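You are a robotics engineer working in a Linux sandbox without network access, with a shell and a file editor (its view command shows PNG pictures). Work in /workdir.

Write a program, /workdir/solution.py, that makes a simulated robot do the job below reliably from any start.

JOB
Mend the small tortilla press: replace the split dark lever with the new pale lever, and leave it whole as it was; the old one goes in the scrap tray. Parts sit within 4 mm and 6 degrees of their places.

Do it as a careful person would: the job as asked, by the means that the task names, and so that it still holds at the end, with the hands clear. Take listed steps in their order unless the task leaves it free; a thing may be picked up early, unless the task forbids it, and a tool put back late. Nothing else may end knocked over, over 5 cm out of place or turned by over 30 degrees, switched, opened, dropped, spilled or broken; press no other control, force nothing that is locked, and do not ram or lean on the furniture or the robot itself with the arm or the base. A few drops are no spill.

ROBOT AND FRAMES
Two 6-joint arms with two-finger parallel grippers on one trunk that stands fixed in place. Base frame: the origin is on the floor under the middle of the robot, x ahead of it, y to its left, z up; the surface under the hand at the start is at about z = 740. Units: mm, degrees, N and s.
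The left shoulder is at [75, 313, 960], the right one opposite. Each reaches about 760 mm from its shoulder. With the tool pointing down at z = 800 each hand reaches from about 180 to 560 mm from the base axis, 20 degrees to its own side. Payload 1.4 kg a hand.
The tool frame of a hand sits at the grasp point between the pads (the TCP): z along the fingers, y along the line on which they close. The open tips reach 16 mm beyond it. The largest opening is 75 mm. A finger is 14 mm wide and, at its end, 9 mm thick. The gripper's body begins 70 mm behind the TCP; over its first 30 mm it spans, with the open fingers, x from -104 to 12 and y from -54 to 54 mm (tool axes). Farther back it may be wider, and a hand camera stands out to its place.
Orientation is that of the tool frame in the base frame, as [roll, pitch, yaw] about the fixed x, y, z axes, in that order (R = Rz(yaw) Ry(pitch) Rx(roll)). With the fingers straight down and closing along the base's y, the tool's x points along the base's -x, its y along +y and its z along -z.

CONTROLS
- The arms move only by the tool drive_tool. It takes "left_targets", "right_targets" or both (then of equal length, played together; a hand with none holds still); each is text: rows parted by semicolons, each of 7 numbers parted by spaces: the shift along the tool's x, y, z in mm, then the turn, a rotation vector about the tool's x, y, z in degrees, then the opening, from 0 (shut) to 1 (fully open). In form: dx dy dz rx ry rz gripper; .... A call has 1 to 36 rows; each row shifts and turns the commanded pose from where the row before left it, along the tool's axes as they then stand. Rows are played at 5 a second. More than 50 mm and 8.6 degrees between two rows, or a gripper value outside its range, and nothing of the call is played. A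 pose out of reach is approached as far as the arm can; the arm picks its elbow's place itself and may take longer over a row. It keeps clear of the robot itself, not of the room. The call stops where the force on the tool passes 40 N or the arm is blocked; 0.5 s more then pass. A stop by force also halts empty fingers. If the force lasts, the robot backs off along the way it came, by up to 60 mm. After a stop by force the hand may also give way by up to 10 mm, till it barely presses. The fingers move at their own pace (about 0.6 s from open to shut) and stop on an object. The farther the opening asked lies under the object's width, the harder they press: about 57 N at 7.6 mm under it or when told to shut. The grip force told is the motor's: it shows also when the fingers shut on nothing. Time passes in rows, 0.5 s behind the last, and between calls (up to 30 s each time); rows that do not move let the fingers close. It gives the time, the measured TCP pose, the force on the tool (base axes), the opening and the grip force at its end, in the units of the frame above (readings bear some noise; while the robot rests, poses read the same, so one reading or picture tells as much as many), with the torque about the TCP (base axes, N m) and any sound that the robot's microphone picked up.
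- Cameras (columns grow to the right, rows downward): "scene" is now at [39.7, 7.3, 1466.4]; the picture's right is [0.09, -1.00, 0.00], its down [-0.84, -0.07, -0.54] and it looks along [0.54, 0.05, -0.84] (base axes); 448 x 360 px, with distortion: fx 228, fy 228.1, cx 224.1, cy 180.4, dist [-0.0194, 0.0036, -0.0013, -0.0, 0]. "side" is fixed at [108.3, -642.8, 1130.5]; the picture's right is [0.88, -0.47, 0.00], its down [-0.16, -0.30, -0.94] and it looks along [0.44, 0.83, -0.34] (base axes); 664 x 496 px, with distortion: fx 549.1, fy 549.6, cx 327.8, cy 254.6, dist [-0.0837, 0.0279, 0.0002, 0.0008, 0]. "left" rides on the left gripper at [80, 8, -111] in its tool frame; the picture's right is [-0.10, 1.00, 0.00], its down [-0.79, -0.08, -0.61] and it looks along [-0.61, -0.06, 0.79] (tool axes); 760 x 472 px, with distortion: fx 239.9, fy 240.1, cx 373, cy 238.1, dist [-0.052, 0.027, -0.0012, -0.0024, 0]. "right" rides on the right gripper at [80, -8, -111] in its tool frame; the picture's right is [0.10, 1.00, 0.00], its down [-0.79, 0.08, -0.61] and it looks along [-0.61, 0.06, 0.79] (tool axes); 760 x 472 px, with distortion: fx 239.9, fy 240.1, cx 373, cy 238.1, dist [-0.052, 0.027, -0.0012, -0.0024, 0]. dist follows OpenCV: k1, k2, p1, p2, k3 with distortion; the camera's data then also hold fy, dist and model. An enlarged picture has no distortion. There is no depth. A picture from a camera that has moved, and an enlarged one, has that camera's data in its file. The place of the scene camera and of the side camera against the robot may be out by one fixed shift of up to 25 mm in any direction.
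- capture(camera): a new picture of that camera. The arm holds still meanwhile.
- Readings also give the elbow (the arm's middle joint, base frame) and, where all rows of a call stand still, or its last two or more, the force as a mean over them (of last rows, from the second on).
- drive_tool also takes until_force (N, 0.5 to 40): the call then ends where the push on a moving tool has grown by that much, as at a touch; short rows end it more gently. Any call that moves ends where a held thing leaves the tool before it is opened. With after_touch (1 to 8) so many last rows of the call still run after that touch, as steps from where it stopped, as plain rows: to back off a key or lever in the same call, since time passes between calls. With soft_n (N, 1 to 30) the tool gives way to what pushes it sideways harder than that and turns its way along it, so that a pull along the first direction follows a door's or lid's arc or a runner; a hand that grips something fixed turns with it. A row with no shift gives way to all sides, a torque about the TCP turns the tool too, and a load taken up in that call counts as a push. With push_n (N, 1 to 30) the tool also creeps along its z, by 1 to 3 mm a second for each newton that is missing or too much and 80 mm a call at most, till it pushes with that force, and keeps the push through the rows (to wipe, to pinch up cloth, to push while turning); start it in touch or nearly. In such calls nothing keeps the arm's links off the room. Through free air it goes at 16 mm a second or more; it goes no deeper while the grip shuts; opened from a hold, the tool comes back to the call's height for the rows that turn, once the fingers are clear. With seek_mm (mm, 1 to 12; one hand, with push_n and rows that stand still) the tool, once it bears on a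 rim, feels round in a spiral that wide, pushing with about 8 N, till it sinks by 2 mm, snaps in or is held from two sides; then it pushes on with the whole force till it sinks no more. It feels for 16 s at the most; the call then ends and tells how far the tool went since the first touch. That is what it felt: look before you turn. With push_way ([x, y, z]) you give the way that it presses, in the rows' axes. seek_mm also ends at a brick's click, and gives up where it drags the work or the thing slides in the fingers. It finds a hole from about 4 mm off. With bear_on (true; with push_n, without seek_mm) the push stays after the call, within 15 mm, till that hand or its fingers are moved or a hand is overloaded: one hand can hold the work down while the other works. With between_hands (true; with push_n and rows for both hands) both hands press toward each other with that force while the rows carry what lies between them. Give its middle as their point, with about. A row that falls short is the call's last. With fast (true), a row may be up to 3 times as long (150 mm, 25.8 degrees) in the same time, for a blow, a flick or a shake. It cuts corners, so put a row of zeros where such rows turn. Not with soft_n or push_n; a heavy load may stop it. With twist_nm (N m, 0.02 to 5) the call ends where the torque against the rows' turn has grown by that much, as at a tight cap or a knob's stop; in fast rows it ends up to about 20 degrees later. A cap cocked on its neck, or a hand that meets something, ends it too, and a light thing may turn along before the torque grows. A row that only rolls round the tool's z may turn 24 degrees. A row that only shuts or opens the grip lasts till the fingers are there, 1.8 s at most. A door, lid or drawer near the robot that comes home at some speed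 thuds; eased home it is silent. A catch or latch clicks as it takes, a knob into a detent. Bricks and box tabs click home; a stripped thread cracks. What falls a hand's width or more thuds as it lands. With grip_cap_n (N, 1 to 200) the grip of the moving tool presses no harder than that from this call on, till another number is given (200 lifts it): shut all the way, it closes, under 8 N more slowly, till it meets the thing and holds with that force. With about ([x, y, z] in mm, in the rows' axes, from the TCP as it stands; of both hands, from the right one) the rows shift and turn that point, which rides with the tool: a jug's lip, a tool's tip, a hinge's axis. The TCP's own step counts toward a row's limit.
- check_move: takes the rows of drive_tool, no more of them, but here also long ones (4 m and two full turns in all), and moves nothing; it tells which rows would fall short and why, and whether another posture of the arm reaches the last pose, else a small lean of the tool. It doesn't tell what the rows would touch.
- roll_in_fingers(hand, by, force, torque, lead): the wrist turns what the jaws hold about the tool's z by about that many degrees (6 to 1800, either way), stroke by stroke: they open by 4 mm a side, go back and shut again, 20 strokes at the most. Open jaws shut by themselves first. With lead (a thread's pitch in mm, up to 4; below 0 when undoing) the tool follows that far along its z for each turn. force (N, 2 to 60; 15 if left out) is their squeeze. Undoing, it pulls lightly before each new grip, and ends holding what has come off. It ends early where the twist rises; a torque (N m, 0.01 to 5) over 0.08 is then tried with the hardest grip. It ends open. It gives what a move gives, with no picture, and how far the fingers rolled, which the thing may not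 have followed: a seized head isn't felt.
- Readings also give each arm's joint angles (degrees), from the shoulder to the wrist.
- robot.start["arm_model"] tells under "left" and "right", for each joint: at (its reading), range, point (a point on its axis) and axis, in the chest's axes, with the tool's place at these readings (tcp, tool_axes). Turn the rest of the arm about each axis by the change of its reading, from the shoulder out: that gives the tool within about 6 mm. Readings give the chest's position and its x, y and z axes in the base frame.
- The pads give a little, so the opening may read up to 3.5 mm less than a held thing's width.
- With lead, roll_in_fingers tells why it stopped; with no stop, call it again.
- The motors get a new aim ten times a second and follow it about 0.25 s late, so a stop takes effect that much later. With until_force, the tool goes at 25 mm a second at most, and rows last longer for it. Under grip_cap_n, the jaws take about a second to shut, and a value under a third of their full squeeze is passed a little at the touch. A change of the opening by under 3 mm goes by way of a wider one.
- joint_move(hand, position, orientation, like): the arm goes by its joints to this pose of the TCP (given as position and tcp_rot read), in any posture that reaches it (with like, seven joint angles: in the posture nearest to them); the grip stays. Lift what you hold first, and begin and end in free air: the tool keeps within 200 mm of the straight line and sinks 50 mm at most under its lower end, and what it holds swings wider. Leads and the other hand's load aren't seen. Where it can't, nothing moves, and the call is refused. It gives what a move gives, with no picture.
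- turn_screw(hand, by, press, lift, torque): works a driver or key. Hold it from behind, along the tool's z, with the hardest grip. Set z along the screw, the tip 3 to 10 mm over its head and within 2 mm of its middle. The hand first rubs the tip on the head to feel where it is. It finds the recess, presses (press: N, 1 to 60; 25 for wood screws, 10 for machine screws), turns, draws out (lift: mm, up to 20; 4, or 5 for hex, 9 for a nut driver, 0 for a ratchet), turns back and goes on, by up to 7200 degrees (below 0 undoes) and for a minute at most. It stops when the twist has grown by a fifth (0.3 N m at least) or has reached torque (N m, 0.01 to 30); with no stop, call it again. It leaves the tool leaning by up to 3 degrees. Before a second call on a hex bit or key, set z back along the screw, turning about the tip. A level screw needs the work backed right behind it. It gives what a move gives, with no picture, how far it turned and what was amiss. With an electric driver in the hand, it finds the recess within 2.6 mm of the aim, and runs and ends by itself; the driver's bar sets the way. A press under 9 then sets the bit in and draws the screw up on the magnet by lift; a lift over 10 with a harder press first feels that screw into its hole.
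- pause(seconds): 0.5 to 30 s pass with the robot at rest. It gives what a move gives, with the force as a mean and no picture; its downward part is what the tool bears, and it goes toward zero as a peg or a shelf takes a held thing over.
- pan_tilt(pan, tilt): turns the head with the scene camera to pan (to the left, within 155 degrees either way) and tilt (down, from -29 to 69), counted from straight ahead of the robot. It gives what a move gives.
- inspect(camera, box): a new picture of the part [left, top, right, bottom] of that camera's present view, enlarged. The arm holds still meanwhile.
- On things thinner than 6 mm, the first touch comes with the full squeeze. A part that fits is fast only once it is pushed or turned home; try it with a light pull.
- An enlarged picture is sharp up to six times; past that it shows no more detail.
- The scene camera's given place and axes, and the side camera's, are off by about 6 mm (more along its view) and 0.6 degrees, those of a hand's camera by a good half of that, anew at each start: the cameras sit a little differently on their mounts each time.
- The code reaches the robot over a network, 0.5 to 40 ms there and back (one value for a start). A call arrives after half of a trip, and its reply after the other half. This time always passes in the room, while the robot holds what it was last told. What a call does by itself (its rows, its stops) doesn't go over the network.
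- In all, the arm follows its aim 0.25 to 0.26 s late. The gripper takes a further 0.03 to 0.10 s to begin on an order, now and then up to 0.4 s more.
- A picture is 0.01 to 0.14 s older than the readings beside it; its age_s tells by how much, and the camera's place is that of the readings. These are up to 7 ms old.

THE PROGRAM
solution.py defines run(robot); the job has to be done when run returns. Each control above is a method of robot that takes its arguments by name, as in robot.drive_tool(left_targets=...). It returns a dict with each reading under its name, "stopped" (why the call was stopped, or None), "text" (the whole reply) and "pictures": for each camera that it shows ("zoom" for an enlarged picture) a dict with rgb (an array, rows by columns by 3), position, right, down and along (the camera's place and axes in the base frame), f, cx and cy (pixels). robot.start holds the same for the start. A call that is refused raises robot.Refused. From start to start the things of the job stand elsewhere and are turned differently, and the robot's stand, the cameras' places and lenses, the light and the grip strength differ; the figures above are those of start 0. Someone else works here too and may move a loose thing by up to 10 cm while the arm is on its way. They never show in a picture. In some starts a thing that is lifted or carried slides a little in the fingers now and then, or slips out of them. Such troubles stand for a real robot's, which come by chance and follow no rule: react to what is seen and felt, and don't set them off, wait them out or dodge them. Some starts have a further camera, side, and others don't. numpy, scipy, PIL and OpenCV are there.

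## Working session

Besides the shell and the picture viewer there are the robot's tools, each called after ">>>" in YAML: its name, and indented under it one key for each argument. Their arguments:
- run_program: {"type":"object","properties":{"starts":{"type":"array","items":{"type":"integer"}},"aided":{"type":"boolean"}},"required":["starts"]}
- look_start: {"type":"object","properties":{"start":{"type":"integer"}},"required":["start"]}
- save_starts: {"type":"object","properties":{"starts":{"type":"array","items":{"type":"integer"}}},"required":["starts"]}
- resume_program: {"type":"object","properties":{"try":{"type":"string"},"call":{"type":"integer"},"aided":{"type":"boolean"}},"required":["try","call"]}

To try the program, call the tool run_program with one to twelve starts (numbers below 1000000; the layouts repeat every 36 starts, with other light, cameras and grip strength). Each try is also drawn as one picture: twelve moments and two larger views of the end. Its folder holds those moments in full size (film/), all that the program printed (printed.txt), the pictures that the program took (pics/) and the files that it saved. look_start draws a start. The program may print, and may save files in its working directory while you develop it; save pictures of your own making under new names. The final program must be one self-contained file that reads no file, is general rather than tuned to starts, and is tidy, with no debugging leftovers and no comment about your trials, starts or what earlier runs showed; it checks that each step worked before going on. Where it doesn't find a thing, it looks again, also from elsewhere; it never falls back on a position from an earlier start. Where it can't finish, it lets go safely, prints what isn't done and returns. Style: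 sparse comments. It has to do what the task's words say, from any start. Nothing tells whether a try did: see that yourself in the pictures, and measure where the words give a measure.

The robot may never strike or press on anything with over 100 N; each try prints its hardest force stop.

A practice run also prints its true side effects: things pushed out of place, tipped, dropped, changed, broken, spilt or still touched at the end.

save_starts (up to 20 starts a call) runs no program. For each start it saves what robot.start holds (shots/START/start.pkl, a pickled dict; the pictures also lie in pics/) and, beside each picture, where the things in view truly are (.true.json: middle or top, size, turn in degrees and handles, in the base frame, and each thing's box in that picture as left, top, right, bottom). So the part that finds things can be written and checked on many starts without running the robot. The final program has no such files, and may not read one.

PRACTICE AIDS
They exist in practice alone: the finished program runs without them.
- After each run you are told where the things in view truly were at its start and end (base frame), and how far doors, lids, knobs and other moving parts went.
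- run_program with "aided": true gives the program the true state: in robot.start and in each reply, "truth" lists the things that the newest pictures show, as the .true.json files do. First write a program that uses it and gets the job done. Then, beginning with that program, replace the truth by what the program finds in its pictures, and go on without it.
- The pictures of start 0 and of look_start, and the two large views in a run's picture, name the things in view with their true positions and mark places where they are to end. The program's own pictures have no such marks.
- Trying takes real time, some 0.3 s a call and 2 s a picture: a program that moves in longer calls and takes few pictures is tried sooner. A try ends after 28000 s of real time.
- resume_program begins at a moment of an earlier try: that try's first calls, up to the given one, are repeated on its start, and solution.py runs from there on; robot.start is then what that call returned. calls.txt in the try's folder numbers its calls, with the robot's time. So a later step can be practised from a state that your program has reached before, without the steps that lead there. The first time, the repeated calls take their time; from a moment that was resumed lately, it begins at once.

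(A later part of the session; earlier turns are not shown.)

```bash
cd /workdir/dev; cat vision.py
```

```text
from shapes import *


# ---------------------------------------------------------------- pictures

FINGER_OUTLINE = np.array([[-29.7, 0, -18], [-18.5, 0, 0], [-10.3, 0, 10], [-4.4, 0, 16], [8.2, 0, 16],
                           [5, 3.8, 15], [6, 4.9, 4], [7, 6, -8], [7, 10.3, -20], [7, 14.8, -30]])
FINGER_HULL = np.vstack([FINGER_OUTLINE, [[-60, 0, -50], [8, 22, -45], [8, 23, -68], [8, 0, -68]]])
PALM_HULL = np.array([[x, y, z] for x, z in ((-30, -50), (8, -70), (5, -110), (-15, -170)) for y in (-50, 50)])

# Colours as log(red / green), log(green / blue) and log(green), each less the table's.
COLOURS = {"table": (0, -0.04, -0.25), "new": (-0.07, -0.41, 0.1), "old": (-0.02, -0.52, -0.65),
           "press": (0.15, -0.35, -0.6), "tray": (-0.23, -0.74, -0.4), "pin": (0.8, -0.58, -0.85),
           "leaflet": (-0.2, -0.7, 0.45)}
COLOUR_SPREAD = np.array([0.07, 0.1, 0.35], np.float32)


def camera_pose(picture):
    u, _, v = np.linalg.svd(np.column_stack([picture["right"], picture["down"], picture["along"]]))
    return frame(picture["position"], u @ v)


def colour_of(rgb, dark=3):
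    red, green, blue = cv2.split(np.log(cv2.GaussianBlur(rgb.astype(np.float32), (0, 0), 0.8) + dark))
    return np.dstack([red - green, green - blue, green])


def table_colour(picture):
    colour = colour_of(picture["rgb"])
    yellow = colour[..., 1] - np.abs(colour[..., 0] - 0.28)
    return np.median(colour[yellow >= 0.75 * np.percentile(yellow, 98)], axis=0)


class Lens:
    def __init__(self, picture, pose):
        self.pose, self.dist = pose, picture.get("dist")
        self.focus = np.array([picture["f"], picture.get("fy", picture["f"])])
        self.centre = np.array([picture["cx"], picture["cy"]])
        self.size = np.array(picture["rgb"].shape[1::-1])

    def project(self, points):
        local = apply(inv(self.pose), points)
        q = np.clip(local[..., :2] / np.maximum(local[..., 2:], 1), -4, 4)
        if self.dist is not None:
            k1, k2, p1, p2, _ = self.dist
            x, y = q[..., 0], q[..., 1]
            r2 = np.minimum(x * x + y * y, 4)
            k = 1 + k1 * r2 + k2 * r2 * r2
            q = np.stack([x * k + 2 * p1 * x * y + p2 * (r2 + 2 * x * x),
                          y * k + 2 * p2 * x * y + p1 * (r2 + 2 * y * y)], -1)
        return q * self.focus + self.centre

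    def scale(self, point):
        return self.focus[0] / max(apply(inv(self.pose), point)[2], 30)

    def box(self, points, margin):
        """The part of the picture to enlarge so that it shows the points."""
        pixels = np.clip(self.project(points), 0, self.size)
        pad = margin * self.scale(np.mean(points, 0))
        lo, hi = pixels.min(0) - pad, pixels.max(0) + pad
        half = self.size / 2 * np.clip(((hi - lo) / self.size).max(), 1 / 6, 0.95)
        middle = np.clip((lo + hi) / 2, half, self.size - half)
        return [int(round(v)) for v in (*(middle - half), *(middle + half))]


class View(Lens):
    def __init__(self, picture, pose, table):
        super().__init__(picture, pose)
        self.rgb = picture["rgb"]
        self.tones = colour_of(self.rgb, 12) * np.float32([1, 0.7, 0.35])
        colour = colour_of(self.rgb) - table
        odds = {name: (1 + (((colour - np.float32(c)) / COLOUR_SPREAD) ** 2).sum(2) / 6) ** -5
                for name, c in COLOURS.items()}
        total = sum(odds.values()) + 1e-4
        self.odds = {name: np.float32(o / total) for name, o in odds.items()}
        self.hidden = np.zeros(self.rgb.shape[:2], np.uint8)

    def sample(self, image, pixels):
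        at = pixels.reshape(len(pixels), -1, 2).astype(np.float32)
        got = [cv2.remap(image, at[i:i + 30000], None, cv2.INTER_LINEAR, borderMode=cv2.BORDER_REPLICATE)
               for i in range(0, len(at), 30000)]
        return np.concatenate(got).reshape(pixels.shape[:-1] + image.shape[2:])

    def shows(self, pixels):
        return ((pixels > 3) & (pixels < self.size - 4)).all(-1) & (self.sample(self.hidden, pixels) == 0)

    def odds_at(self, name, points):
        pixels = self.project(points)
        return self.sample(self.odds[name], pixels) * self.shows(pixels)

    def hide(self, points, margin=1):
        corners = cv2.convexHull(self.project(points).astype(np.int32))
        cv2.fillConvexPoly(self.hidden, corners, 255)
        cv2.polylines(self.hidden, [corners], True, 255, margin)

    def hide_gripper(self, tool, width):
        for hull in [(FINGER_HULL + Y * width / 2) * [1, side, 1] for side in (-1, 1)] + [PALM_HULL]:
            self.hide(apply(tool, hull), int(self.focus[0] * 0.025) + 1)

    def across(self, points, tangents, outward=None):
        pixels = self.project(points)
        normals = unit(self.project(points + 0.3 * tangents) - pixels)[:, ::-1] * [1, -1]
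        if outward is not None:
            normals *= np.sign(((self.project(points + 0.3 * outward) - pixels) * normals).sum(1, keepdims=True))
        return pixels, normals

    def edge_near(self, pixels, normals, reach, name=None):
        """Offset along each normal to the clearest edge close by, and that edge's contrast."""
        k = np.arange(-reach - 1, reach + 2)
        line = pixels[:, None] + k[None, :, None] * normals[:, None]
        side = (normals[:, ::-1] * [1, -1])[:, None]
        profile = sum(self.sample(self.tones, line + s * side) for s in (-1.5, 0, 1.5)) / 3
        slope, k = np.linalg.norm(profile[:, 2:] - profile[:, :-2], axis=2), k[1:-1]
        peak = (slope[:, 1:-1] >= slope[:, 2:]) & (slope[:, 1:-1] >= slope[:, :-2])
        merit = slope[:, 1:-1] * peak * np.exp(-0.8 * (k[1:-1] / reach) ** 2)
        if name:
            inner, outer = (self.sample(self.odds[name], line[:, 2:-2] + s * normals[:, None]) for s in (-3, 3))
            merit *= (0.15 + inner) * (1.3 - outer)
        rows, best = np.arange(len(pixels)), merit.argmax(1) + 1
        before, top, after = (slope[rows, best + i] for i in (-1, 0, 1))
        fine = np.clip(0.5 * (before - after) / (before - 2 * top + after - 1e-9), -1, 1)
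        return k[best] + fine, top * (merit.max(1) > 0)

    def contour(self, name, T, others):
        eye = self.pose[:3, 3]
        p, t, n = BODIES[name].outline(apply(inv(T), eye))
        p, t, n = apply(T, p), t @ T[:3, :3].T, n @ T[:3, :3].T
        keep = self.shows(self.project(p)) if len(p) else np.zeros(0, bool)
        for other, at in others.items():
            if other != name:
                keep &= ~BODIES[other].hides(apply(inv(at), eye), apply(inv(at), p + 0.5 * n))
        return p[keep], t[keep], n[keep]


def nudge(T, centre, x):
    return T @ frame(centre + x[..., :3], turn(x[..., 3:])) @ frame(-centre)


def solve_step(J, offsets, contrast, reach, prior, so_far):
    step = np.zeros(J.shape[1])
    for _ in range(5):
        weight = np.clip(contrast / 0.08, 0, 1) / (1 + ((offsets - J @ step) / (0.3 * reach)) ** 2) ** 2
        step = np.linalg.solve(J.T @ (J * weight[:, None]) + np.diag(prior + 0.02 * reach),
                               J.T @ (weight * offsets) - prior * so_far)
    return step


def fair_weights(T, tangents):
    """Lets a long body's few cross edges count nearly as much as its sides."""
    lengthwise = np.abs(tangents @ T[:3, 0]) > 0.9
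    return np.where(lengthwise, 0.6 / max(lengthwise.sum(), 4), 0.4 / max((~lengthwise).sum(), 4))


def refine(view, name, T, doubt, others, reaches=(6, 4, 2.5, 1.5, 1, 1), centre=None):
    """Fits a thing's contours to the picture's edges. doubt: mm and degrees along its own axes.

    Gives the pose and the share of its contour that lies on edges."""
    centre = BODIES[name].middle if centre is None else centre
    prior, x, share = 12 / np.maximum(doubt, 1e-3) ** 2, np.zeros(6), 0.0
    for reach in reaches:
        now = nudge(T, centre, x)
        p, t, n = view.contour(name, now, others)
        if len(p) < 12:
            return T, 0.0
        scale = view.scale(p.mean(0))
        reach = int(np.clip(round(reach * scale), 3, 40))
        pixels, normals = view.across(p, t, n)
        offsets, contrast = view.edge_near(pixels, normals, reach, name)
        moved = view.project(spread(nudge(T, centre, x + 0.01 * np.eye(6)), apply(inv(now), p)))
        J = ((moved - pixels) * normals).sum(2).T / 0.01
        step = solve_step(J, offsets, contrast, reach, prior, x)
        x += step
        on_edge = np.clip(contrast / 0.05, 0, 1) * np.exp(-((offsets - J @ step) / (1 + 0.3 * scale)) ** 2)
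        share = on_edge @ fair_weights(now, t)
    return nudge(T, centre, x), float(share)


def best_apart(score, points, apart, count):
    found = []
    for _ in range(count):
        found.append(score.argmax())
        score = np.where(np.linalg.norm(points - points[found[-1]], axis=2).mean(1) < apart, -9, score)
    return found


def sweep(view, name, T, poses, others, count):
    """The few among poses near T whose contours best follow the picture's edges and colours."""
    p, t, n = view.contour(name, T, others)
    if len(p) < 12:
        return [T]
    p, t, n = (a[::1 + len(p) // 160] for a in (p, t, n))
    _, normals = view.across(p, t, n)
    blur = max(1.0, 1.2 * view.scale(p.mean(0)))
    soft = cv2.GaussianBlur(np.dstack([view.tones, view.odds[name]]), (0, 0), blur)
    moved = spread(poses, apply(inv(T), p))
    pixels = view.project(moved)
    step = view.sample(soft, pixels - 1.5 * blur * normals) - view.sample(soft, pixels + 1.5 * blur * normals)
    fit = np.minimum(np.linalg.norm(step[..., :3], axis=2) / 0.15, 1) + 1.5 * step[..., 3]
    return poses[best_apart((fit * view.shows(pixels)) @ fair_weights(T, t), moved, 6, count)]


def grid(*spans):
    """All offsets with x, y, z, roll, pitch, yaw each within (limit, step), or 0."""
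    axes = [np.arange(-(s[0] // s[1]), s[0] // s[1] + 1) * s[1] if s else [0.0] for s in spans]
    return np.stack(np.meshgrid(*axes), -1).reshape(-1, 6).astype(float)


def colour_match(view, name, poses, least=0.4):
    """How well the thing, at each pose, covers its colour and stands out. At least that share must be in view."""
    means = []
    for points in (BODIES[name].inside, BODIES[name].around):
        pixels = view.project(spread(poses, points))
        seen = view.shows(pixels)
        means.append((view.sample(view.odds[name], pixels) * seen).sum(1) / np.maximum(seen.sum(1), least * len(points)))
    return means[0] - 0.7 * means[1]


def locate(view, name, T, offsets, doubt, others, count=3, centre=None):
    centre = BODIES[name].middle if centre is None else centre
    starts = sweep(view, name, T, nudge(T, centre, offsets), others, count)
    fits = [refine(view, name, start, doubt, others, centre=centre) for start in starts]
    match = colour_match(view, name, np.array([fit[0] for fit in fits]))
    return fits[np.argmax([fit[1] for fit in fits] + match)]


def search(view, name, spots, count):
    """Likely poses of a thing that lies level with its middle on one of the spots."""
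    body, likely = BODIES[name], view.odds_at(name, spots)
    spots = spots[np.argsort(-likely)[:int(np.clip((likely > 0.4).sum(), 1, 900))]]
    poses = (about(Z, np.arange(0, 360, 6.0), spots[:, None]) @ frame(-body.middle)).reshape(-1, 4, 4)
    score = np.concatenate([colour_match(view, name, part, 1) for part in np.array_split(poses, 10)])
    return poses[best_apart(score, spread(poses, body.corners), 25, count)]


def mount_error(view, width):
    """How far a hand camera sits from its nominal mount, from the outline of the fingers it sees."""
    corners = [(FINGER_OUTLINE + Y * width / 2) * [1, side, 1] for side in (-1, 1)]
    p = np.vstack([c[:-1] + u * np.diff(c, axis=0) for c in corners for u in (0.15, 0.4, 0.6, 0.85)])
    t = np.vstack([unit(np.diff(c, axis=0)) for c in corners for _ in range(4)])
    scale, fits = view.scale(ORIGIN), []
    for x in grid((8, 4), (6, 3), (5, 5), 0, 0, 0)[:, :3]:
        for reach in (4, 3, 2, 1.2, 0.8, 0.8):
            reach = max(3, round(reach * scale))
            pixels, normals = view.across(p - x, t)
            offsets, contrast = view.edge_near(pixels, normals, reach)
            J = ((view.project(p - x - 0.01 * np.eye(3)[:, None]) - pixels) * normals).sum(2).T / 0.01
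            x = x + solve_step(J, offsets, contrast, reach, np.full(3, 0.02), x)
        fits.append((x, np.mean(np.clip(contrast / 0.05, 0, 1) * np.exp(-(offsets / (0.6 + 0.2 * scale)) ** 2))))
    return max(fits, key=lambda fit: fit[1])
```

```bash
cd /workdir/dev; cat arm.py room.py
```

```text
from kin import *
from vision import *


# ---------------------------------------------------------------- arms

OPEN = 75.0
JOINT_LEVER = np.array([7.0, 7.5, 5.0, 4.2, 3.0, 1.2])  # mm at the fingers for one degree
JOINT_PACE = np.array([1.3, 1.3, 1.0, 1.0, 1.0, 0.7])


class Trouble(Exception):
    pass


def gripper_balls(width):
    """Balls (x, y, z, radius) that fill the gripper, the two fingertips first."""
    finger = np.array([[0, 4, 10, 7], [-25, 8, -5, 8], [-42, 9, -24, 13], [0, 7, -14, 9], [-6, 10, -46, 15],
                       [-58, 8, -52, 15]]) + [0, width / 2, 0, 0]
    half = np.vstack([finger, [[x, 36, -88, 23] for x in (-86, -46, -6)]])
    both = np.stack([half, half * [1, -1, 1, 1]], 1).reshape(-1, 4)
    return np.vstack([both, [[45, 0, -108, 16], [84, 0, -117, 24], [-44, 0, -145, 42]]])


class Arm:
    """Poses are true ones, in the room. The wrist's bias and a shift carry the readings over to them."""

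    def __init__(self, robot, hand):
        self.robot, self.hand = robot, hand
        self.note(robot.start)
        self.aim, self.opening = self.read, OPEN
        self.bias, self.shift = np.zeros(6), np.zeros(3)
        self.lens = robot.start["pictures"][hand]
        self.mount = inv(self.read) @ camera_pose(self.lens)
        self.drag = np.ones((2, 6))
        self.table_colour = None
        self.load, self.hold = None, None

    def note(self, reply):
        self.read = frame(reply[self.hand + "_position"],
                          Rotation.from_euler("xyz", reply[self.hand + "_tcp_rot"], degrees=True).as_matrix())
        self.q = joints(self.hand, self.read)
        self.width = reply[self.hand + "_gripper_width"]

    def pose_at(self, q):
        return frame(self.shift) @ tool_at(self.hand, q + self.bias)

    @property
    def pose(self):
        return self.pose_at(self.q)

    def learn_pose(self, T):
        dip, yaw, roll = np.degrees(wrist_angles(np.radians(self.q[0]), T))
        self.bias[3:] = wrap([dip + 90 - self.q[1] - self.q[2], yaw, roll] - self.q[3:])
        self.shift = self.shift + T[:3, 3] - self.pose[:3, 3]

    def joints_for(self, T):
        return joints(self.hand, frame(-self.shift) @ T) - self.bias

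    def leeway(self, T):
        """Degrees left to the nearest joint limit; negative out of reach."""
        q = self.joints_for(T)
        return np.nan_to_num(np.minimum(q - LOW, HIGH - q).min(-1), nan=-99.0)

    def friction(self, q, way):
        """How far each joint's aim must lead for it to move that way."""
        reach = norm(apply(tool_at(self.hand, q), WRIST)[:2] - BASE[self.hand][:2])
        usual = np.array([[0.45, 0.0035 * reach, 0.95, 1.0, 1.05, 0.8],
                          [0.45, max(0.8, 0.0072 * reach - 0.75), 1.1, 1.35, 0.95, 0.75]]) * self.drag
        return way * np.where(way > 0, usual[0], usual[1])

    def send(self, aims, hold=0, **options):
        rows = []
        for q in aims:
            T = tool_at(self.hand, np.clip(q, LOW, HIGH))
            whole = inv(self.aim) @ T
            for left in range(int(max(norm(whole[:3, 3]) / 45, norm(turn_of(whole)) / 8)) + 1, 0, -1):
                step = inv(self.aim) @ T
                rows.append(np.round(np.r_[step[:3, 3], turn_of(step)] / left, 3))
                self.aim = self.aim @ frame(rows[-1][:3], turn(rows[-1][3:]))
        rows += [np.zeros(6)] * hold
        for i in range(0, len(rows), 36):
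            text = ";".join(" ".join(f"{v:.3f}" for v in (*row, self.opening / OPEN)) for row in rows[i:i + 36])
            reply = self.robot.drive_tool(**{self.hand + "_targets": text}, **options)
            self.note(reply)
            if reply["stopped"] or any("out of reach" in key for key in reply):
                self.aim = self.read
                raise Trouble(f"the {self.hand} arm fell short: {reply['stopped'] or 'out of reach'}")

    def follow(self, path, hold=1, touching=False):
        """Runs through joint positions with each aim leading by its joint's friction."""
        if np.isnan(path).any():
            raise Trouble(f"a move is out of the {self.hand} hand's reach")
        anchor, way, aims = self.q, np.zeros(6), []
        for i, q in enumerate(path):
            ahead = path[min(i + 2, len(path) - 1)] - anchor
            moving = np.abs(ahead) * JOINT_LEVER > 0.35
            way = np.where(moving, np.sign(ahead), way)
            anchor = np.where(moving, q, anchor)
            aims.append(q + self.friction(q, way))
        self.send(aims, hold)
        lead = self.friction(path[-1], way)
        for j in np.flatnonzero(way * (not touching)):
            gain, side = np.clip((path[-1, j] - self.q[j]) / lead[j], -0.3, 0.3), int(way[j] < 0)
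            self.drag[side, j] = np.clip(self.drag[side, j] * (1 + 0.4 * gain), 0.5, 1.7)

    def glide(self, *poses, step=12.0, touching=False):
        """Straight lines from pose to pose."""
        path = []
        for a, b in zip((self.pose,) + poses, poses):
            shift, spin = b[:3, 3] - a[:3, 3], turn_of(inv(a) @ b)
            n = int(max(norm(shift), 4 * norm(spin)) / step) + 1
            s = np.arange(1, n + 1)[:, None] / n
            path.extend(self.joints_for(frame(a[:3, 3] + shift * s, a[:3, :3] @ turn(spin * s))))
        self.follow(np.array(path), touching=touching)

    def swing(self, corners, step=4.0):
        """Straight lines in the joints from corner to corner."""
        path = []
        for a, b in zip([self.q, *corners], corners):
            n = int(np.ceil(np.abs((b - a) * JOINT_PACE).max() / step))
            path.extend(np.linspace(a, b, n + 1)[1:])
        self.follow(np.array(path + [corners[-1]]), hold=2)

    def miss(self, T):
        D = inv(self.pose) @ T
        return max(norm(D[:3, 3]), 1.5 * norm(turn_of(D)))

    def settle(self, T, within=1.0, tries=5, touching=False):
        for _ in range(tries):
            if self.miss(T) < within:
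                break
            self.glide(T, step=4.0, touching=touching)
        self.relax()

    def relax(self):
        self.send([self.q])

    def fingers(self, opening, **options):
        self.opening = opening
        self.send([], hold=3, **options)

    def balls(self):
        balls = gripper_balls(self.opening if self.load is None else self.width)
        if self.load is None:
            return balls
        return np.vstack([balls, np.c_[apply(self.hold, LEVER_SPINE), np.full(len(LEVER_SPINE), 16)]])

    def look(self, points=None, margin=12.0):
        """A picture from the hand, enlarged onto the points if some are given."""
        camera = self.pose @ self.mount
        if points is None:
            picture = self.robot.capture(camera=self.hand)["pictures"][self.hand]
        else:
            box = Lens(self.lens, camera).box(points, margin)
            picture = self.robot.inspect(camera=self.hand, box=box)["pictures"]["zoom"]
        if self.table_colour is None:
            self.table_colour = table_colour(picture)
        view = View(picture, camera, self.table_colour)
        view.hide_gripper(self.pose, self.width)
        return view

    def learn_mount(self):
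        box = Lens(self.lens, self.mount).box(np.vstack([FINGER_OUTLINE + Y * s * self.width / 2 for s in (-1, 1)]), 18)
        picture = self.robot.inspect(camera=self.hand, box=box)["pictures"]["zoom"]
        error, share = mount_error(View(picture, self.mount, ORIGIN), self.width)
        if share < 0.5:
            raise Trouble(f"the {self.hand} camera doesn't show its fingers")
        self.mount = frame(error) @ self.mount
from arm import *


# ---------------------------------------------------------------- the room

WORDS = {"press": "press", "tray": "scrap tray", "old": "dark lever", "new": "pale lever", "pin": "pin"}
HEIGHT = {"press": TABLE + PIVOT_HEIGHT, "tray": TABLE, "old": TABLE + 14, "new": TABLE + 14}
REGION = np.stack(np.meshgrid(np.arange(150.0, 800, 5), np.arange(-460.0, 440, 5), [TABLE], indexing="ij"), -1)[:, :, 0]


def levelled(name, T, height, eye):
    """The pose laid level at that height, with its middle on the same line of sight."""
    middle = BODIES[name].middle
    ray = apply(T, middle) - eye
    return about(Z, heading(T[:, 0]), eye + ray * (height + middle[2] - eye[2]) / ray[2]) @ frame(-middle)


class Room:
    """Where things are, as last seen."""

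    def __init__(self, robot):
        self.robot = robot
        self.at = {"robot": frame(), "table": frame()}
        robot.pan_tilt(pan=0, tilt=60)
        self.lens = self.table_colour = self.top = None

    def things(self):
        return {name: T for name, T in self.at.items() if name in WORDS}

    def clearance(self, poses, balls, without=()):
        points = spread(poses, balls[:, :3])
        gaps = [BODIES[name].distance(apply(inv(T), points)) for name, T in self.at.items() if name not in without]
        return (np.min(gaps, 0) - balls[:, 3]).min(-1)

    def inside_table(self, points):
        """How far each point is within the table's edge."""
        inward = unit(np.roll(self.top, -1, 0) - self.top)[:, ::-1] * [-1, 1]
        return ((points[..., None, :2] - self.top) * inward).sum(-1).min(-1)

    def on_press(self, name):
        return inv(self.at["press"]) @ self.at[name]

    def in_slot(self, name):
        return name in self.at and bool((np.abs(self.on_press(name)[:3, 3]) < [25, 8, 15]).all())

    def in_tray(self, name):
        ends = apply(inv(self.at["tray"]) @ self.at[name], LEVER_SPINE[[0, -1]])
        return bool((np.abs(ends) < [178, 50, 32]).all())

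    def move(self, name, T):
        if name == "press" and name in self.at:
            for rider in ["pin"] + [lever for lever in ("old", "new") if self.in_slot(lever)]:
                self.at[rider] = T @ self.on_press(rider)
        self.at[name] = T

    def look(self, points, margin):
        if self.lens is None:
            self.lens = self.robot.capture(camera="scene")["pictures"]["scene"]
        box = Lens(self.lens, camera_pose(self.lens)).box(points, margin)
        picture = self.robot.inspect(camera="scene", box=box)["pictures"]["zoom"]
        if self.table_colour is None:
            self.table_colour = table_colour(picture)
        return View(picture, camera_pose(picture), self.table_colour)

    def find_table(self, view):
        bare = cv2.morphologyEx(np.uint8(view.odds_at("table", REGION) > 0.6), cv2.MORPH_OPEN, np.ones((3, 3))) > 0
        wide = bare.sum(1) > 44
        if not wide.any():
            raise Trouble("the table isn't to be seen")
        bare[:wide.argmax()] = False
        self.top = cv2.convexHull(REGION[bare][:, :2].astype(np.float32))[:, 0].astype(float)
        white = (view.odds_at("leaflet", REGION) > 0.7) & (self.inside_table(REGION) > 15)
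        white = cv2.morphologyEx(np.uint8(white), cv2.MORPH_OPEN, np.ones((1, 25))) > 0
        foot = REGION[white.argmax(0), np.arange(white.shape[1]), :2][white.any(0)]
        if len(foot) > 30:
            dx, dy, x, y = cv2.fitLine(foot.astype(np.float32), cv2.DIST_L1, 0, 0.01, 0.01)[:, 0]
            middle = (foot[0, 1] + foot[-1, 1]) / 2
            self.at["leaflet"] = (about(Z, -np.degrees(np.arctan(dx / dy)), (x + (middle - y) * dx / dy, middle, TABLE))
                                  @ about(Y, 25))

    def hunt(self, view, name, near=None):
        """Looks for a thing anywhere on the table, or within reach of a pose."""
        middle = BODIES[name].middle
        spots = REGION[::2, ::2].reshape(-1, 3) + Z * (HEIGHT[name] + middle[2] - TABLE)
        spots = spots[self.inside_table(spots) > 0]
        if near is not None:
            spots = spots[np.linalg.norm(spots - apply(near, middle), axis=1) < 150]
        fits = []
        for T in search(view, name, spots, 6):
            others = {"old": T, "pin": T} if name == "press" else {n: at for n, at in self.things().items() if n == "press"}
            T, share = locate(view, name, T, grid((12, 3), (9, 3), 0, 0, 0, (4, 2)), [15, 15, 10, 0.5, 0.5, 4], others, 1)
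            fits.append((T, share, colour_match(view, name, T[None], 1)[0]))
        T, share, match = max(fits, key=lambda fit: fit[1] + fit[2])
        if share < 0.4 or match < 0.35:
            raise Trouble(f"the {WORDS[name]} isn't to be seen")
        return levelled(name, T, HEIGHT[name], view.pose[:3, 3])

    def survey(self):
        view = self.look(REGION[[0, 0, -1, -1], [0, -1, 0, -1]] + X * 10, 0)
        if self.top is None:
            self.find_table(view)
        view.hide([[x, y, TABLE] for x in (0, self.top[:, 0].min()) for y in (-700, 700)])
        self.move("press", self.hunt(view, "press"))
        self.at.setdefault("pin", self.at["press"])
        self.at["tray"] = self.hunt(view, "tray")
        for name in ("old", "new"):
            if view.odds_at(name, apply(self.at["press"], LEVER_SPINE + Z * 10)).mean() < 0.5:
                self.at[name] = self.hunt(view, name)
            elif not self.in_slot(name):
                self.at[name] = self.at["press"]
```

```bash
cd /workdir/dev; cat plan.py dbg.py
```

```text
from room import *


# ---------------------------------------------------------------- planning

def lever_grips():
    """Tool poses in the lever's frame, and what each costs."""
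    poses, costs = [], []
    for x in (62, 80, 120, 160):
        for toward in (0, 180):
            for pitch in (0, 10, 17, 24, 30, 35, 40, 45):
                T = grip((x, 0, 8), toward, pitch)
                if LEVER.distance(apply(T, [84, 0, -117])) > 29:
                    poses.append(T)
                    costs.append(abs(x - BALANCE) / 50 + abs(pitch - 20) / 40 + max(pitch - 30, 0) / 8)
    return np.array(poses), np.array(costs)


GRIPS, GRIP_COST = lever_grips()
SHOWS_HOLE_END = GRIPS[:, 0, 3] < 70
AJAR = 54.0


def grip_costs(room, arm, name, places):
    """For each place of the lever and each grip, how awkward it is; infinite where it can't be done."""
    tools = places[:, None] @ GRIPS
    leeway = np.minimum(arm.leeway(tools), arm.leeway(frame(Z * 40) @ tools) + 4)
    gap = np.zeros(leeway.shape)
    gap[leeway > 6] = room.clearance(tools[leeway > 6], gripper_balls(AJAR), (name, "table"))
    cost = GRIP_COST + np.maximum(22 - leeway, 0) ** 2 / 60 + np.maximum(16 - gap, 0) ** 2 / 100
    return np.where((leeway > 6) & (gap > 2), cost, np.inf)


def free_places(room, name):
    """Places on the table where the lever could be laid, and how cramped each is."""
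    spots = REGION[::3, ::4].reshape(-1, 3) + Z * 14
    spots = spots[(room.inside_table(spots) > 30) & (room.clearance(frame(spots), np.zeros((1, 4)), (name, "table")) > 26)]
    places = (about(Z, np.arange(0, 360, 10.0), spots[:, None]) @ frame(-X * BALANCE)).reshape(-1, 4, 4)
    support = room.inside_table(spread(places, LEVER_SPINE[[2, 10]])).min(1)
    places, support = places[support > 16], support[support > 16]
    column = np.vstack([np.c_[LEVER_SPINE + Z * up, np.full(len(LEVER_SPINE), 14)] for up in (0, 42, 84)])
    gap = room.clearance(places, column, (name, "table"))
    cramped = np.maximum(45 - gap, 0) ** 2 / 250 + np.maximum(45 - support, 0) ** 2 / 300
    return places[gap > 12], cramped[gap > 12]


def at_slot(x, y, z, yaw=0.0):
    """The lever's pose on the press, by the middle of its square end."""
    return about(Z, yaw, (x, y, z)) @ frame(X * 16)


def slot_mouth(side):
    return at_slot(27, -3 * side, 3, 10 * side)


def destination(room, arms, name):
    """Where the lever may end, and what each arm's grips cost there."""
    if name == "old":
        goals = room.at["tray"] @ about(Z, [0, 180], Z * 18) @ frame(-LEVER.middle)
        return goals, np.array([grip_costs(room, arm, name, goals) for arm in arms])
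    poses = room.at["press"] @ np.array([frame(), slot_mouth(-1), slot_mouth(1)])
    costs = np.array([grip_costs(room, arm, name, poses) for arm in arms])
    return poses[:1], np.maximum(costs[:, :1], costs[:, 1:].min(1, keepdims=True)) + 2 * ~SHOWS_HOLE_END


def plan_move(room, arms, name):
    """The arm, grip and place for the lever's next move: to a goal, or to where a new grip can take it there."""
    take = np.array([grip_costs(room, arm, name, room.at[name][None]) for arm in arms])
    goals, give = destination(room, arms, name)
    cost, places = take + give, goals
    if cost.min() > 5:
        stops, cramped = free_places(room, name)
        there = np.array([grip_costs(room, arm, name, stops) for arm in arms])
        onward = (there + give.min(1, keepdims=True)).min((0, 2))
        way = np.linalg.norm(spread(stops, LEVER_SPINE) - apply(room.at[name], LEVER_SPINE), axis=2).mean(1)
        cost = np.concatenate([cost, take + there + (onward + cramped + way / 300 + 2)[:, None]], 1)
        places = np.concatenate([goals, stops])
    if not np.isfinite(cost.min()):
        raise Trouble(f"no way found to move the {WORDS[name]}")
    a, p, g = np.unravel_index(cost.argmin(), cost.shape)
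    return arms[a], GRIPS[g], places[p], p < len(goals)


def inward(arm, T):
    return unit((BASE[arm.hand] - T[:3, 3]) * [1, 1, 0])


def vantage(room, arm, T, back, up):
    """The reachable, clear pose nearest to T drawn back toward its camera's side and raised."""
    changes = grid((60, 20), (60, 20), (45, 15), 0, 0, 0)[:, :3]
    changes = changes[(changes[:, 1] >= 0) & (changes[:, 2] >= -0.35 * up)]
    poses = frame((changes + [back, 0, up]) @ [unit(T[:3, 0] * [1, 1, 0]), inward(arm, T), Z]) @ T
    cost = (np.linalg.norm(changes * [1, 1.5, 1], axis=1) + 30 * np.maximum(6 - arm.leeway(poses), 0)
            + 20 * np.maximum(12 - room.clearance(poses, arm.balls()), 0))
    return poses[cost.argmin()]


def route(room, arm, goal):
    """Joint positions to pass so that the gripper and its load keep clear of things."""
    def detours(T):
        q = arm.joints_for(frame([up * Z + back * inward(arm, T) for up in (0, 30, 70, 120) for back in (0, 50, 120)]) @ T)
        return q[((q > LOW + 1) & (q < HIGH - 1)).all(1)]

    end = arm.joints_for(goal)
    if np.isnan(end).any():
        raise Trouble(f"a place is out of the {arm.hand} hand's reach")
    ways = np.array([[arm.q, a, b, end] for a in [arm.q, *detours(arm.pose)] for b in [end, *detours(goal)]])
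    samples = np.concatenate([np.linspace(ways[:, i], ways[:, i + 1], n, axis=1) for i, n in enumerate((6, 22, 6))], 1)
    gaps = room.clearance(arm.pose_at(samples), arm.balls())
    steps = np.abs(np.diff(samples, axis=1) * JOINT_PACE).max(2)
    best = (steps * (1 + np.maximum(28 - gaps[:, 1:], 0) ** 2 / 40 + 100 * (gaps[:, 1:] < 2))).sum(1).argmin()
    if gaps[best].min() < min(2, gaps[best, 0] - 1, gaps[best, -1] - 1):
        raise Trouble(f"no clear way for the {arm.hand} hand")
    return ways[best, 1:]
from job import *
import pickle, sys
np.set_printoptions(precision=1, suppress=True, linewidth=200)
COL={'table':(0,200,230),'new':(200,255,255),'old':(40,40,40),'press':(30,70,140),'tray':(150,150,150),'pin':(0,0,255),'leaflet':(255,200,200)}
def six(T): return np.r_[T[:3,3],turn_of(T)]
def flat(x,y,z,a): return about(Z,a,(x,y,z))
def s6(T): return ' '.join('%.1f'%v for v in six(T))
class D: moves=[]; n=0; view=None; im=None; log=[]; depth=0; time=0; calls=0; job=None; truth={}
def log(*a):
    D.log.append('%5.0f %3d '%(D.time,D.calls)+'  '*D.depth+' '.join(str(x) for x in a))
def flush():
    if D.view is not None: cv2.imwrite('d%03d.jpg'%D.n,D.im,[1,88])
    pickle.dump(D.moves,open('moves.pkl','wb'))
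    open('log.txt','w').write('\n'.join(D.log)+'\n')
_locate=locate
def locate(view,name,T,offsets,doubt,others,count=3,centre=None):
    R,q=_locate(view,name,T,offsets,doubt,others,count,centre)
    if view is not D.view:
        flush();D.view=view;D.n+=1;D.im=view.rgb[:,:,::-1].copy()
        D.im[view.hidden>0]=D.im[view.hidden>0]*0.8+np.array([40,0,0])
        cv2.putText(D.im,str(D.n),(4,22),0,0.8,(0,0,255),2)
        pickle.dump(dict(png=cv2.imencode('.png',view.rgb)[1],f=view.focus[0],fy=view.focus[1],cx=view.centre[0],cy=view.centre[1],dist=view.dist,pose=view.pose,hidden=np.packbits(view.hidden>0),name=name,T=T,others=dict(others),at=dict(D.job.room.at),tc=[a.table_colour for a in D.job.arms]+[D.job.room.table_colour]),open('d%03d.pkl'%D.n,'wb'))
    m=colour_match(view,name,R[None])[0]
    if count>1 or q+m>1.1:
        p=view.contour(name,R,others)[0]
        for u in view.project(p): cv2.circle(D.im,tuple(np.round(u*8).astype(int)),7,{'press':(0,255,0),'pin':(255,255,0),'tray':(0,255,255)}.get(name,(255,0,255)),-1,cv2.LINE_AA,3)
        log('#%d'%D.n,name,'q%.2f c%.2f'%(q,m),'d',s6(inv(T)@R))
    return R,q
def traced(cls,name,post=None):
    f=getattr(cls,name)
    def g(self,*a,**k):
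        if not post: log(name,*[x.hand if isinstance(x,Arm) else x for x in a if isinstance(x,(Arm,str,list))])
        D.depth+=1
        try: r=f(self,*a,**k)
        except Exception as e:
            if not getattr(e,'told',0): log('!!',name,repr(e));print('t%d'%D.time,name,e);e.told=1
            raise
        finally: D.depth-=1
        if post: post(self,r,*a)
        return r
    setattr(cls,name,g)
for n in 'survey calibrate look_at_pin grasp_knob slide_pin let_go draw_pin drive_pin pick lay scrap seat move_lever release recover'.split():
    if hasattr(Job,n): traced(Job,n)
def _fork(j,r,arm,*a):
    m=j.room;log('fork out %.1f'%j.pin_out(),'pin',s6(m.on_press('pin')),*[n+' '+s6(m.on_press(n)) for n in ('old','new') if m.in_slot(n)])
traced(Job,'see_pin',_fork)
traced(Job,'see_fork',lambda j,r,arm:log('tcp',(inv(j.room.at['press'])@arm.pose)[:3,3],'moved %.1f'%r[0]))
traced(Job,'see_load',lambda j,r,arm,v:log('hold',inv(arm.hold)[:3,3],'pitch %.1f'%np.degrees(np.arccos(-arm.hold[2,2])),'w',arm.width,'on press',s6(inv(j.room.at['press'])@arm.pose@arm.hold)))
traced(Job,'bring',lambda j,r,*a:log('bring off',r))
traced(Arm,'settle',lambda a,r,T,*x:log('settle %.1f'%a.miss(T),(inv(T)@a.pose)[:3,3],'F',D.reply[a.hand+'_ft_force']))
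traced(Arm,'fingers',lambda a,r,o:log('fingers',o,a.width,D.reply[a.hand+'_gripper_force']))
traced(Arm,'learn_mount',lambda a,r:log('mount',a.mount[:3,3]))
traced(Arm,'learn_pose',lambda a,r,T:log('bias',a.bias[3:],a.shift) if a not in D.job.calibrated else 0)
_plan=plan_move
def plan_move(room,arms,name):
    r=_plan(room,arms,name);g=r[1]
    log('plan',r[0].hand,'x',g[0,3],'tw',180*(g[0,0]>0),'p',round(np.degrees(np.arccos(-g[2,2]))),'from',room.at[name][:3,3],round(heading(room.at[name][:,0])),'to',r[2][:3,3],round(heading(r[2][:,0])),r[3])
    return r
_send=Arm.send
def send(self,aims,hold=0,**o):
    q0=self.q.copy();a0=joints(self.hand,self.aim)
    try: _send(self,aims,hold,**o)
    finally: D.moves.append(dict(hand=self.hand,q0=q0,a0=a0,aims=np.array(aims),hold=hold,q1=self.q.copy(),goal=getattr(self,'goal',None),load=self.load,t=D.time,w=self.width,drag=self.drag.copy()));self.goal=None
Arm.send=send
_follow=Arm.follow
def follow(self,path,*a,**o): self.goal=np.array(path[-1]);_follow(self,path,*a,**o)
Arm.follow=follow
class Spy:
    def __init__(s,robot): s.r=robot
    def __getattr__(s,k):
        v=getattr(s.r,k)
        if not callable(v) or k=='Refused': return v
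        def g(**a):
            r=v(**a);D.calls+=1;D.time=r.get('time',D.time)
            if 'left_position' in r: D.reply=r
            for t in r.get('truth',()): D.truth[t['name']]=t
            if r.get('stopped'): log('STOPPED',r['stopped'],r['text'][:300].replace('\n',' / '))
            for key in r:
                if 'sound' in key or 'heard' in key or 'micro' in key: log('SOUND',key,r[key])
            return r
        return g
_init=Job.__init__
def _i(self,robot): D.job=self;_init(self,robot)
Job.__init__=_i
_run=run
def run(robot):
    try: _run(Spy(robot))
    except Exception as e:
        import traceback;t=traceback.extract_tb(e.__traceback__);print('FAILED',repr(e),[f.name+':%d'%f.lineno for f in t if f.name not in('g','run')][-4:])
    finally: flush()
```

```bash
cd /workdir/dev; cat job.py
```

```text
from plan import *


# ---------------------------------------------------------------- the job

KNOB_GRIPS = np.array([grip((0, -58 - 1.5 * i, 7 + 1.6 * i), 90, 45 - 5 * i) for i in range(4)])
KNOB = np.array([0.0, -45.5, 0.0])
CHEEK_HOLE = np.array([0.0, -24.0, 0.0])
DRAWN = 56.5
CLEAR = 54.3
HOME = 2.0
FORK = np.array([[x, y, z] for x in (-25, 60) for y in (-118, 45) for z in (-30, 18)])


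class Job:
    def __init__(self, robot):
        self.left, self.right = self.arms = Arm(robot, "left"), Arm(robot, "right")
        self.room = Room(robot)
        self.calibrated = set()

    # ---- getting about

    def travel(self, arm, goal):
        arm.swing(route(self.room, arm, goal))

    def rise(self, arm, up):
        arm.glide(vantage(self.room, arm, arm.pose, 0, up), step=7)

    def let_go(self, arm):
        if arm.opening < arm.width:
            arm.fingers(min(arm.width + 10, OPEN))
        arm.fingers(AJAR)
        self.rise(arm, 40)

    def park(self, arm):
        side = 1 if arm is self.left else -1
        rest = grip((250, side * 480, 980), side * 43, 20)
        if arm.miss(rest) > 50:
            self.travel(arm, rest)

    def take_turn(self, arm):
        self.park(self.right if arm is self.left else self.left)

    # ---- seeing

    def survey(self):
        for arm in self.arms:
            self.park(arm)
        self.room.survey()

    def calibrate(self, arm):
        """Matches the arm's readings to the room by a look at the press."""
        room = self.room
        self.take_turn(arm)
        middle = apply(room.at["press"], [110, 0, 0])
        for swerve, back in ((0, 70), (-30, 90), (30, 50)):
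            spot = grip(middle, heading(middle - BASE[arm.hand]) + swerve, 12)
            reachable = [b for b in range(back, 300, 15) if arm.leeway(frame(Z * 80 + b * inward(arm, spot)) @ spot) > 15]
            self.travel(arm, frame(Z * 80 + reachable[0] * inward(arm, spot)) @ spot)
            arm.relax()
            arm.learn_mount()
            view = arm.look()
            fits = []
            for tilt in grid(0, 0, 0, (4, 4), (4, 4), 0)[[4, 1, 3, 5, 7]]:
                T = nudge(room.at["press"], PRESS.middle, tilt)
                for offsets, count in ((grid((60, 4), (60, 4), 0, 0, 0, (9, 3)), 5), (grid((8, 2), (8, 2), 0, 0, 0, 0), 2)):
                    T, share = locate(view, "press", T, offsets, [20, 20, 20, 5, 5, 5], {"old": T, "pin": T}, count)
                fits.append((T, share))
                if share > 0.72:
                    break
            T, share = max(fits, key=lambda fit: fit[1])
            if share > 0.62:
                arm.learn_pose(room.at["press"] @ inv(T) @ arm.pose)
                self.calibrated.add(arm)
                return
        raise Trouble(f"the {arm.hand} hand doesn't see the press")

    def in_sight(self, arm):
        return {**self.room.things(), **({arm.load: arm.pose @ arm.hold} if arm.load else {})}

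    def see_load(self, arm, view):
        if not 22 < arm.width < 32:
            raise Trouble(f"the {WORDS[arm.load]} has left the fingers")
        T, share = locate(view, arm.load, arm.pose @ arm.hold, grid((30, 2), 0, (4, 4), 0, (12, 3), 0),
                          [15, 1, 3, 1, 8, 1], self.room.things(), centre=inv(arm.hold)[:3, 3])
        if share > 0.5:
            arm.hold = inv(arm.pose) @ T

    def see(self, arm, name, view=None):
        """Finds a thing again from the hand, also if it has been moved. Tells how far off it was."""
        room = self.room
        view = view or arm.look()
        if arm.load:
            self.see_load(arm, view)
        before = start = room.at[name]
        doubt = [12, 12, 8, 2, 2, 3] if name == "press" else [12, 12, 3, 0.7, 0.7, 3]
        for again in (False, True):
            if again:
                start = room.hunt(view, name, before)
                room.move(name, start)
            T, share = locate(view, name, start, grid((24, 2), (15, 3), 0, 0, 0, (3, 1.5)), doubt, self.in_sight(arm))
            if share > 0.56 and colour_match(view, name, T[None])[0] > 0.2:
                break
        else:
            raise Trouble(f"the {WORDS[name]} isn't where it was")
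        if name == "press":
            flat = about(Z, heading(T[:, 0]), (*T[:2, 3], HEIGHT[name]))
            arm.learn_pose(flat @ inv(T) @ arm.pose)
            view.pose, T = arm.pose @ arm.mount, flat
        room.move(name, T)
        marks = [ORIGIN, X * 100]
        return np.linalg.norm(apply(T, marks) - apply(before, marks), axis=1).max()

    def see_pin(self, arm, view, end_on):
        room = self.room
        T, share = locate(view, "pin", room.at["pin"], grid(0, 0 if end_on else (12, 1.5), 0, (9, 3), 0, (4, 2)),
                          [0.3, 0.5 if end_on else 5, 0.3, 5, 0, 4], room.things(), 2,
                          apply(inv(room.on_press("pin")), CHEEK_HOLE))
        if share < 0.5 or view.odds_at("pin", apply(T, [KNOB]))[0] < 0.5:
            raise Trouble("the pin isn't to be seen in its hole")
        room.at["pin"] = T

    def see_slot(self, arm, view):
        """Measures the press and the lever in its slot."""
        room = self.room
        moved = self.see(arm, "press", view)
        for name in filter(room.in_slot, ("old", "new")):
            T, share = locate(view, name, room.at[name], grid((14, 1), 0, 0, 0, 0, 0), [5, 1, 0.7, 0.5, 0.7, 1],
                              room.things(), 2)
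            if share < 0.5:
                raise Trouble(f"the {WORDS[name]} isn't between the cheeks")
            room.at[name] = T
        return moved

    def see_fork(self, arm):
        view = arm.look(apply(self.room.at["press"], FORK), 25)
        return self.see(arm, "press", view), view

    # ---- the pin

    def pin_out(self):
        return KNOB[1] - apply(self.room.on_press("pin"), KNOB)[1]

    def look_at_pin(self):
        arm, room = self.left, self.room
        self.take_turn(arm)
        arm.opening = AJAR
        for _ in range(3):
            above = vantage(room, arm, room.at["press"] @ grip((0, -10 - self.pin_out() / 2, 0), 90, 15), 20, 65)
            if arm.miss(above) > 12:
                self.travel(arm, above)
                arm.relax()
            view = arm.look()
            if self.see_slot(arm, view) < 20:
                break
        self.see_pin(arm, view, False)

    def grasp_knob(self):
        arm, room = self.left, self.room
        tools = room.at["press"] @ frame([[ORIGIN], [-Y * DRAWN]]) @ KNOB_GRIPS
        room_left = np.minimum(arm.leeway(tools), room.clearance(tools, arm.balls(), ("press", "pin", "old", "new")))
        hold = KNOB_GRIPS[np.minimum(room_left.min(0), 14).argmax()]
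        self.travel(arm, frame(Z * 30) @ room.at["pin"] @ hold)
        arm.relax()
        if self.see(arm, "press") > 15:
            raise Trouble("the press was moved")
        arm.glide(room.at["pin"] @ hold, step=6)
        for _ in range(3):
            for _ in range(3):
                arm.settle(room.at["pin"] @ hold, tries=4)
                self.see_pin(arm, self.see_fork(arm)[1], True)
                if arm.miss(room.at["pin"] @ hold) < 1.7:
                    break
            arm.fingers(0, grip_cap_n=22)
            if 20 < arm.width < 26:
                return hold
            hold = frame((0, -1.5, 1.5) if arm.width > 26 else (0, 2, -1.5)) @ hold
            arm.fingers(AJAR)
        raise Trouble("the fingers missed the pin's knob")

    def slide_pin(self, stops):
        """Takes the knob and moves it along the hole, stop by stop, watching that the press stays put."""
        arm, room = self.left, self.room
        lean = self.grasp_knob()[:3, :3]
        knob = apply(inv(arm.pose) @ room.at["pin"], KNOB) * [1, 0, 1]
        for out in stops:
            for _ in range(3):
                goal = room.at["press"] @ frame(KNOB - [0, out, 0.3], lean) @ frame(-knob)
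                arm.glide(goal, step=2.5, touching=True)
                arm.settle(goal, 1.5, 1, touching=True)
                moved, _ = self.see_fork(arm)
                off = apply(inv(room.at["press"]) @ arm.pose, knob) - KNOB
                room.at["pin"] = room.at["press"] @ frame(Y * off[1])
                if moved > 5:
                    raise Trouble("the pin sticks")
                if abs(off[1] + out) < (1.5 if out == stops[-1] else 4) and norm(off[::2]) < 2.5:
                    break
            else:
                raise Trouble("the pin sticks")
        self.let_go(arm)
        self.look_at_pin()

    def draw_pin(self):
        self.look_at_pin()
        if self.pin_out() < CLEAR:
            self.slide_pin([out for out in (14, 28, 43) if out > self.pin_out() + 5] + [DRAWN])

    def drive_pin(self):
        self.look_at_pin()
        out = self.pin_out()
        if self.lever_seated() and out > HOME:
            self.slide_pin([out] + [stop for stop in (46, 31, 19, 8) if stop < out - 3] + [-0.5])

    # ---- the levers

    def lever_seated(self):
        return self.room.in_slot("new") and abs(self.room.on_press("new")[0, 3]) < 2.2

    def see_lever(self, arm, name):
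        return self.see_slot(arm, arm.look()) if self.room.in_slot(name) else self.see(arm, name)

    def pick(self, arm, name, hold):
        room = self.room
        self.take_turn(arm)
        arm.opening = AJAR
        self.travel(arm, vantage(room, arm, room.at[name] @ hold, max(hold[0, 3] - 50, 20), 55))
        arm.relax()
        if self.see_lever(arm, name) > 30:
            return False
        self.travel(arm, frame(Z * 32) @ room.at[name] @ hold)
        arm.relax()
        if self.see_lever(arm, name) > 15:
            return False
        arm.glide(room.at[name] @ hold, step=7)
        arm.settle(room.at[name] @ hold, 1.0 if room.in_slot(name) else 2.0)
        arm.fingers(0, grip_cap_n=200)
        if not 23 < arm.width < 30:
            raise Trouble(f"the fingers missed the {WORDS[name]}")
        seen = inv(room.at.pop(name)) @ arm.pose
        arm.load = name
        arm.hold = inv(grip(seen[:3, 3] * [1, 0, 1], 180 * (hold[0, 0] > 0), np.degrees(np.arccos(-seen[2, 2]))))
        arm.glide(frame(Z * 40) @ arm.pose, step=5)
        self.see_load(arm, arm.look())
        return True

    def release(self, arm):
        self.room.at[arm.load] = arm.pose @ arm.hold
        arm.load = None
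        self.let_go(arm)

    def lay(self, arm, place):
        self.travel(arm, frame(Z * 40) @ place @ inv(arm.hold))
        self.see_load(arm, arm.look())
        goal = frame(Z * 1.5) @ place @ inv(arm.hold)
        arm.glide(frame(Z * 30) @ goal, goal, step=7)
        arm.settle(goal, 2.5, 1, touching=True)
        name = arm.load
        self.release(arm)
        self.room.at[name] = place

    def scrap(self, arm, place):
        room = self.room
        within = inv(room.at["tray"]) @ place
        for _ in range(3):
            self.travel(arm, vantage(room, arm, room.at["tray"] @ within @ inv(arm.hold), 70, 75))
            if self.see(arm, "tray") < 25:
                break
        self.lay(arm, room.at["tray"] @ within)

    def bring(self, arm, place, within):
        """Brings the held lever to a pose on the press, by sight. Gives what is left of the way."""
        room = self.room
        for _ in range(4):
            arm.settle(room.at["press"] @ place @ inv(arm.hold), tries=3)
            self.see(arm, "press")
            off = (inv(room.at["press"]) @ arm.pose @ arm.hold - place)[:3, 3]
            if (np.abs(off) < within).all():
                break
        return off

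    def seat(self, arm):
        """Slides the lever in between the cheeks: askew, one corner first, then across and straight."""
        room = self.room

        def tool(place):
            return room.at["press"] @ place @ inv(arm.hold)

        side = max((-1, 1), key=lambda s: arm.leeway(tool(slot_mouth(s))))
        for _ in range(3):
            self.travel(arm, vantage(room, arm, tool(slot_mouth(side)), 25, 50))
            arm.relax()
            if self.see(arm, "press") < 15:
                break
        arm.glide(tool(frame((6, 0, 25)) @ slot_mouth(side)), tool(slot_mouth(side)), step=5)
        for sweep in (1.2, 2.5, 3.5):
            self.bring(arm, slot_mouth(side), [3, 1.5, 4])
            arm.glide(tool(at_slot(14, -3 * side, 3, 10 * side)), tool(at_slot(11.5, sweep * side, 3, 10 * side)),
                      tool(at_slot(6, 0, 3, 4 * side)), step=2, touching=True)
            self.see(arm, "press")
            if apply(inv(room.at["press"]) @ arm.pose @ arm.hold, -16 * X)[0] < 12:
                break
        else:
            raise Trouble("the lever doesn't go between the cheeks")
        arm.glide(tool(at_slot(-3, 0, 2)), tool(frame(Z)), step=3, touching=True)
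        self.bring(arm, frame(Z), [0.8, 1.5, 2.5])
        self.release(arm)

    def move_lever(self, name):
        arm, hold, place, final = plan_move(self.room, self.arms, name)
        if self.pick(arm, name, hold):
            if not final:
                self.lay(arm, place)
            elif name == "old":
                self.scrap(arm, place)
            else:
                self.seat(arm)

    # ---- the whole

    def left_to_do(self):
        return [words for words, done in (("the dark lever isn't in the scrap tray", self.room.in_tray("old")),
                                          ("the pale lever isn't in its place", self.lever_seated()),
                                          ("the pin isn't home", self.pin_out() <= HOME)) if not done]

    def step(self):
        room = self.room
        if self.lever_seated() and room.in_tray("old"):
            self.drive_pin()
        elif self.pin_out() < CLEAR:
            self.draw_pin()
        else:
            self.move_lever("new" if room.in_tray("old") else "old")

    def recover(self):
        """Empties the hands without dropping anything."""
        room = self.room
        for arm in self.arms:
            arm.relax()
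            if arm.load and not 22 < arm.width < 32:
                arm.load = None
            if arm.load:
                self.rise(arm, 50)
                places, cramped = free_places(room, arm.load)
                tools = places @ inv(arm.hold)
                gap = room.clearance(tools, gripper_balls(AJAR), ("table",))
                cost = (cramped + np.maximum(16 - gap, 0) + np.maximum(15 - arm.leeway(tools), 0)
                        + np.abs(np.nan_to_num(arm.joints_for(tools)) - arm.q).max(1) / 30)
                self.lay(arm, places[cost.argmin()])
            elif arm.pose[2, 3] < HEIGHT["press"] + 60:
                self.let_go(arm)

    def work(self):
        setbacks, unsure = 0, True
        for _ in range(40):
            try:
                if unsure:
                    self.recover()
                    self.survey()
                    for arm in (self.right, self.left):
                        if arm not in self.calibrated:
                            self.calibrate(arm)
                    if not self.left_to_do():
                        return
                self.step()
                unsure = not self.left_to_do()
            except Trouble as trouble:
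                setbacks, unsure = setbacks + 1, True
                if setbacks > 3:
                    raise


def run(robot):
    Job(robot).work()
```

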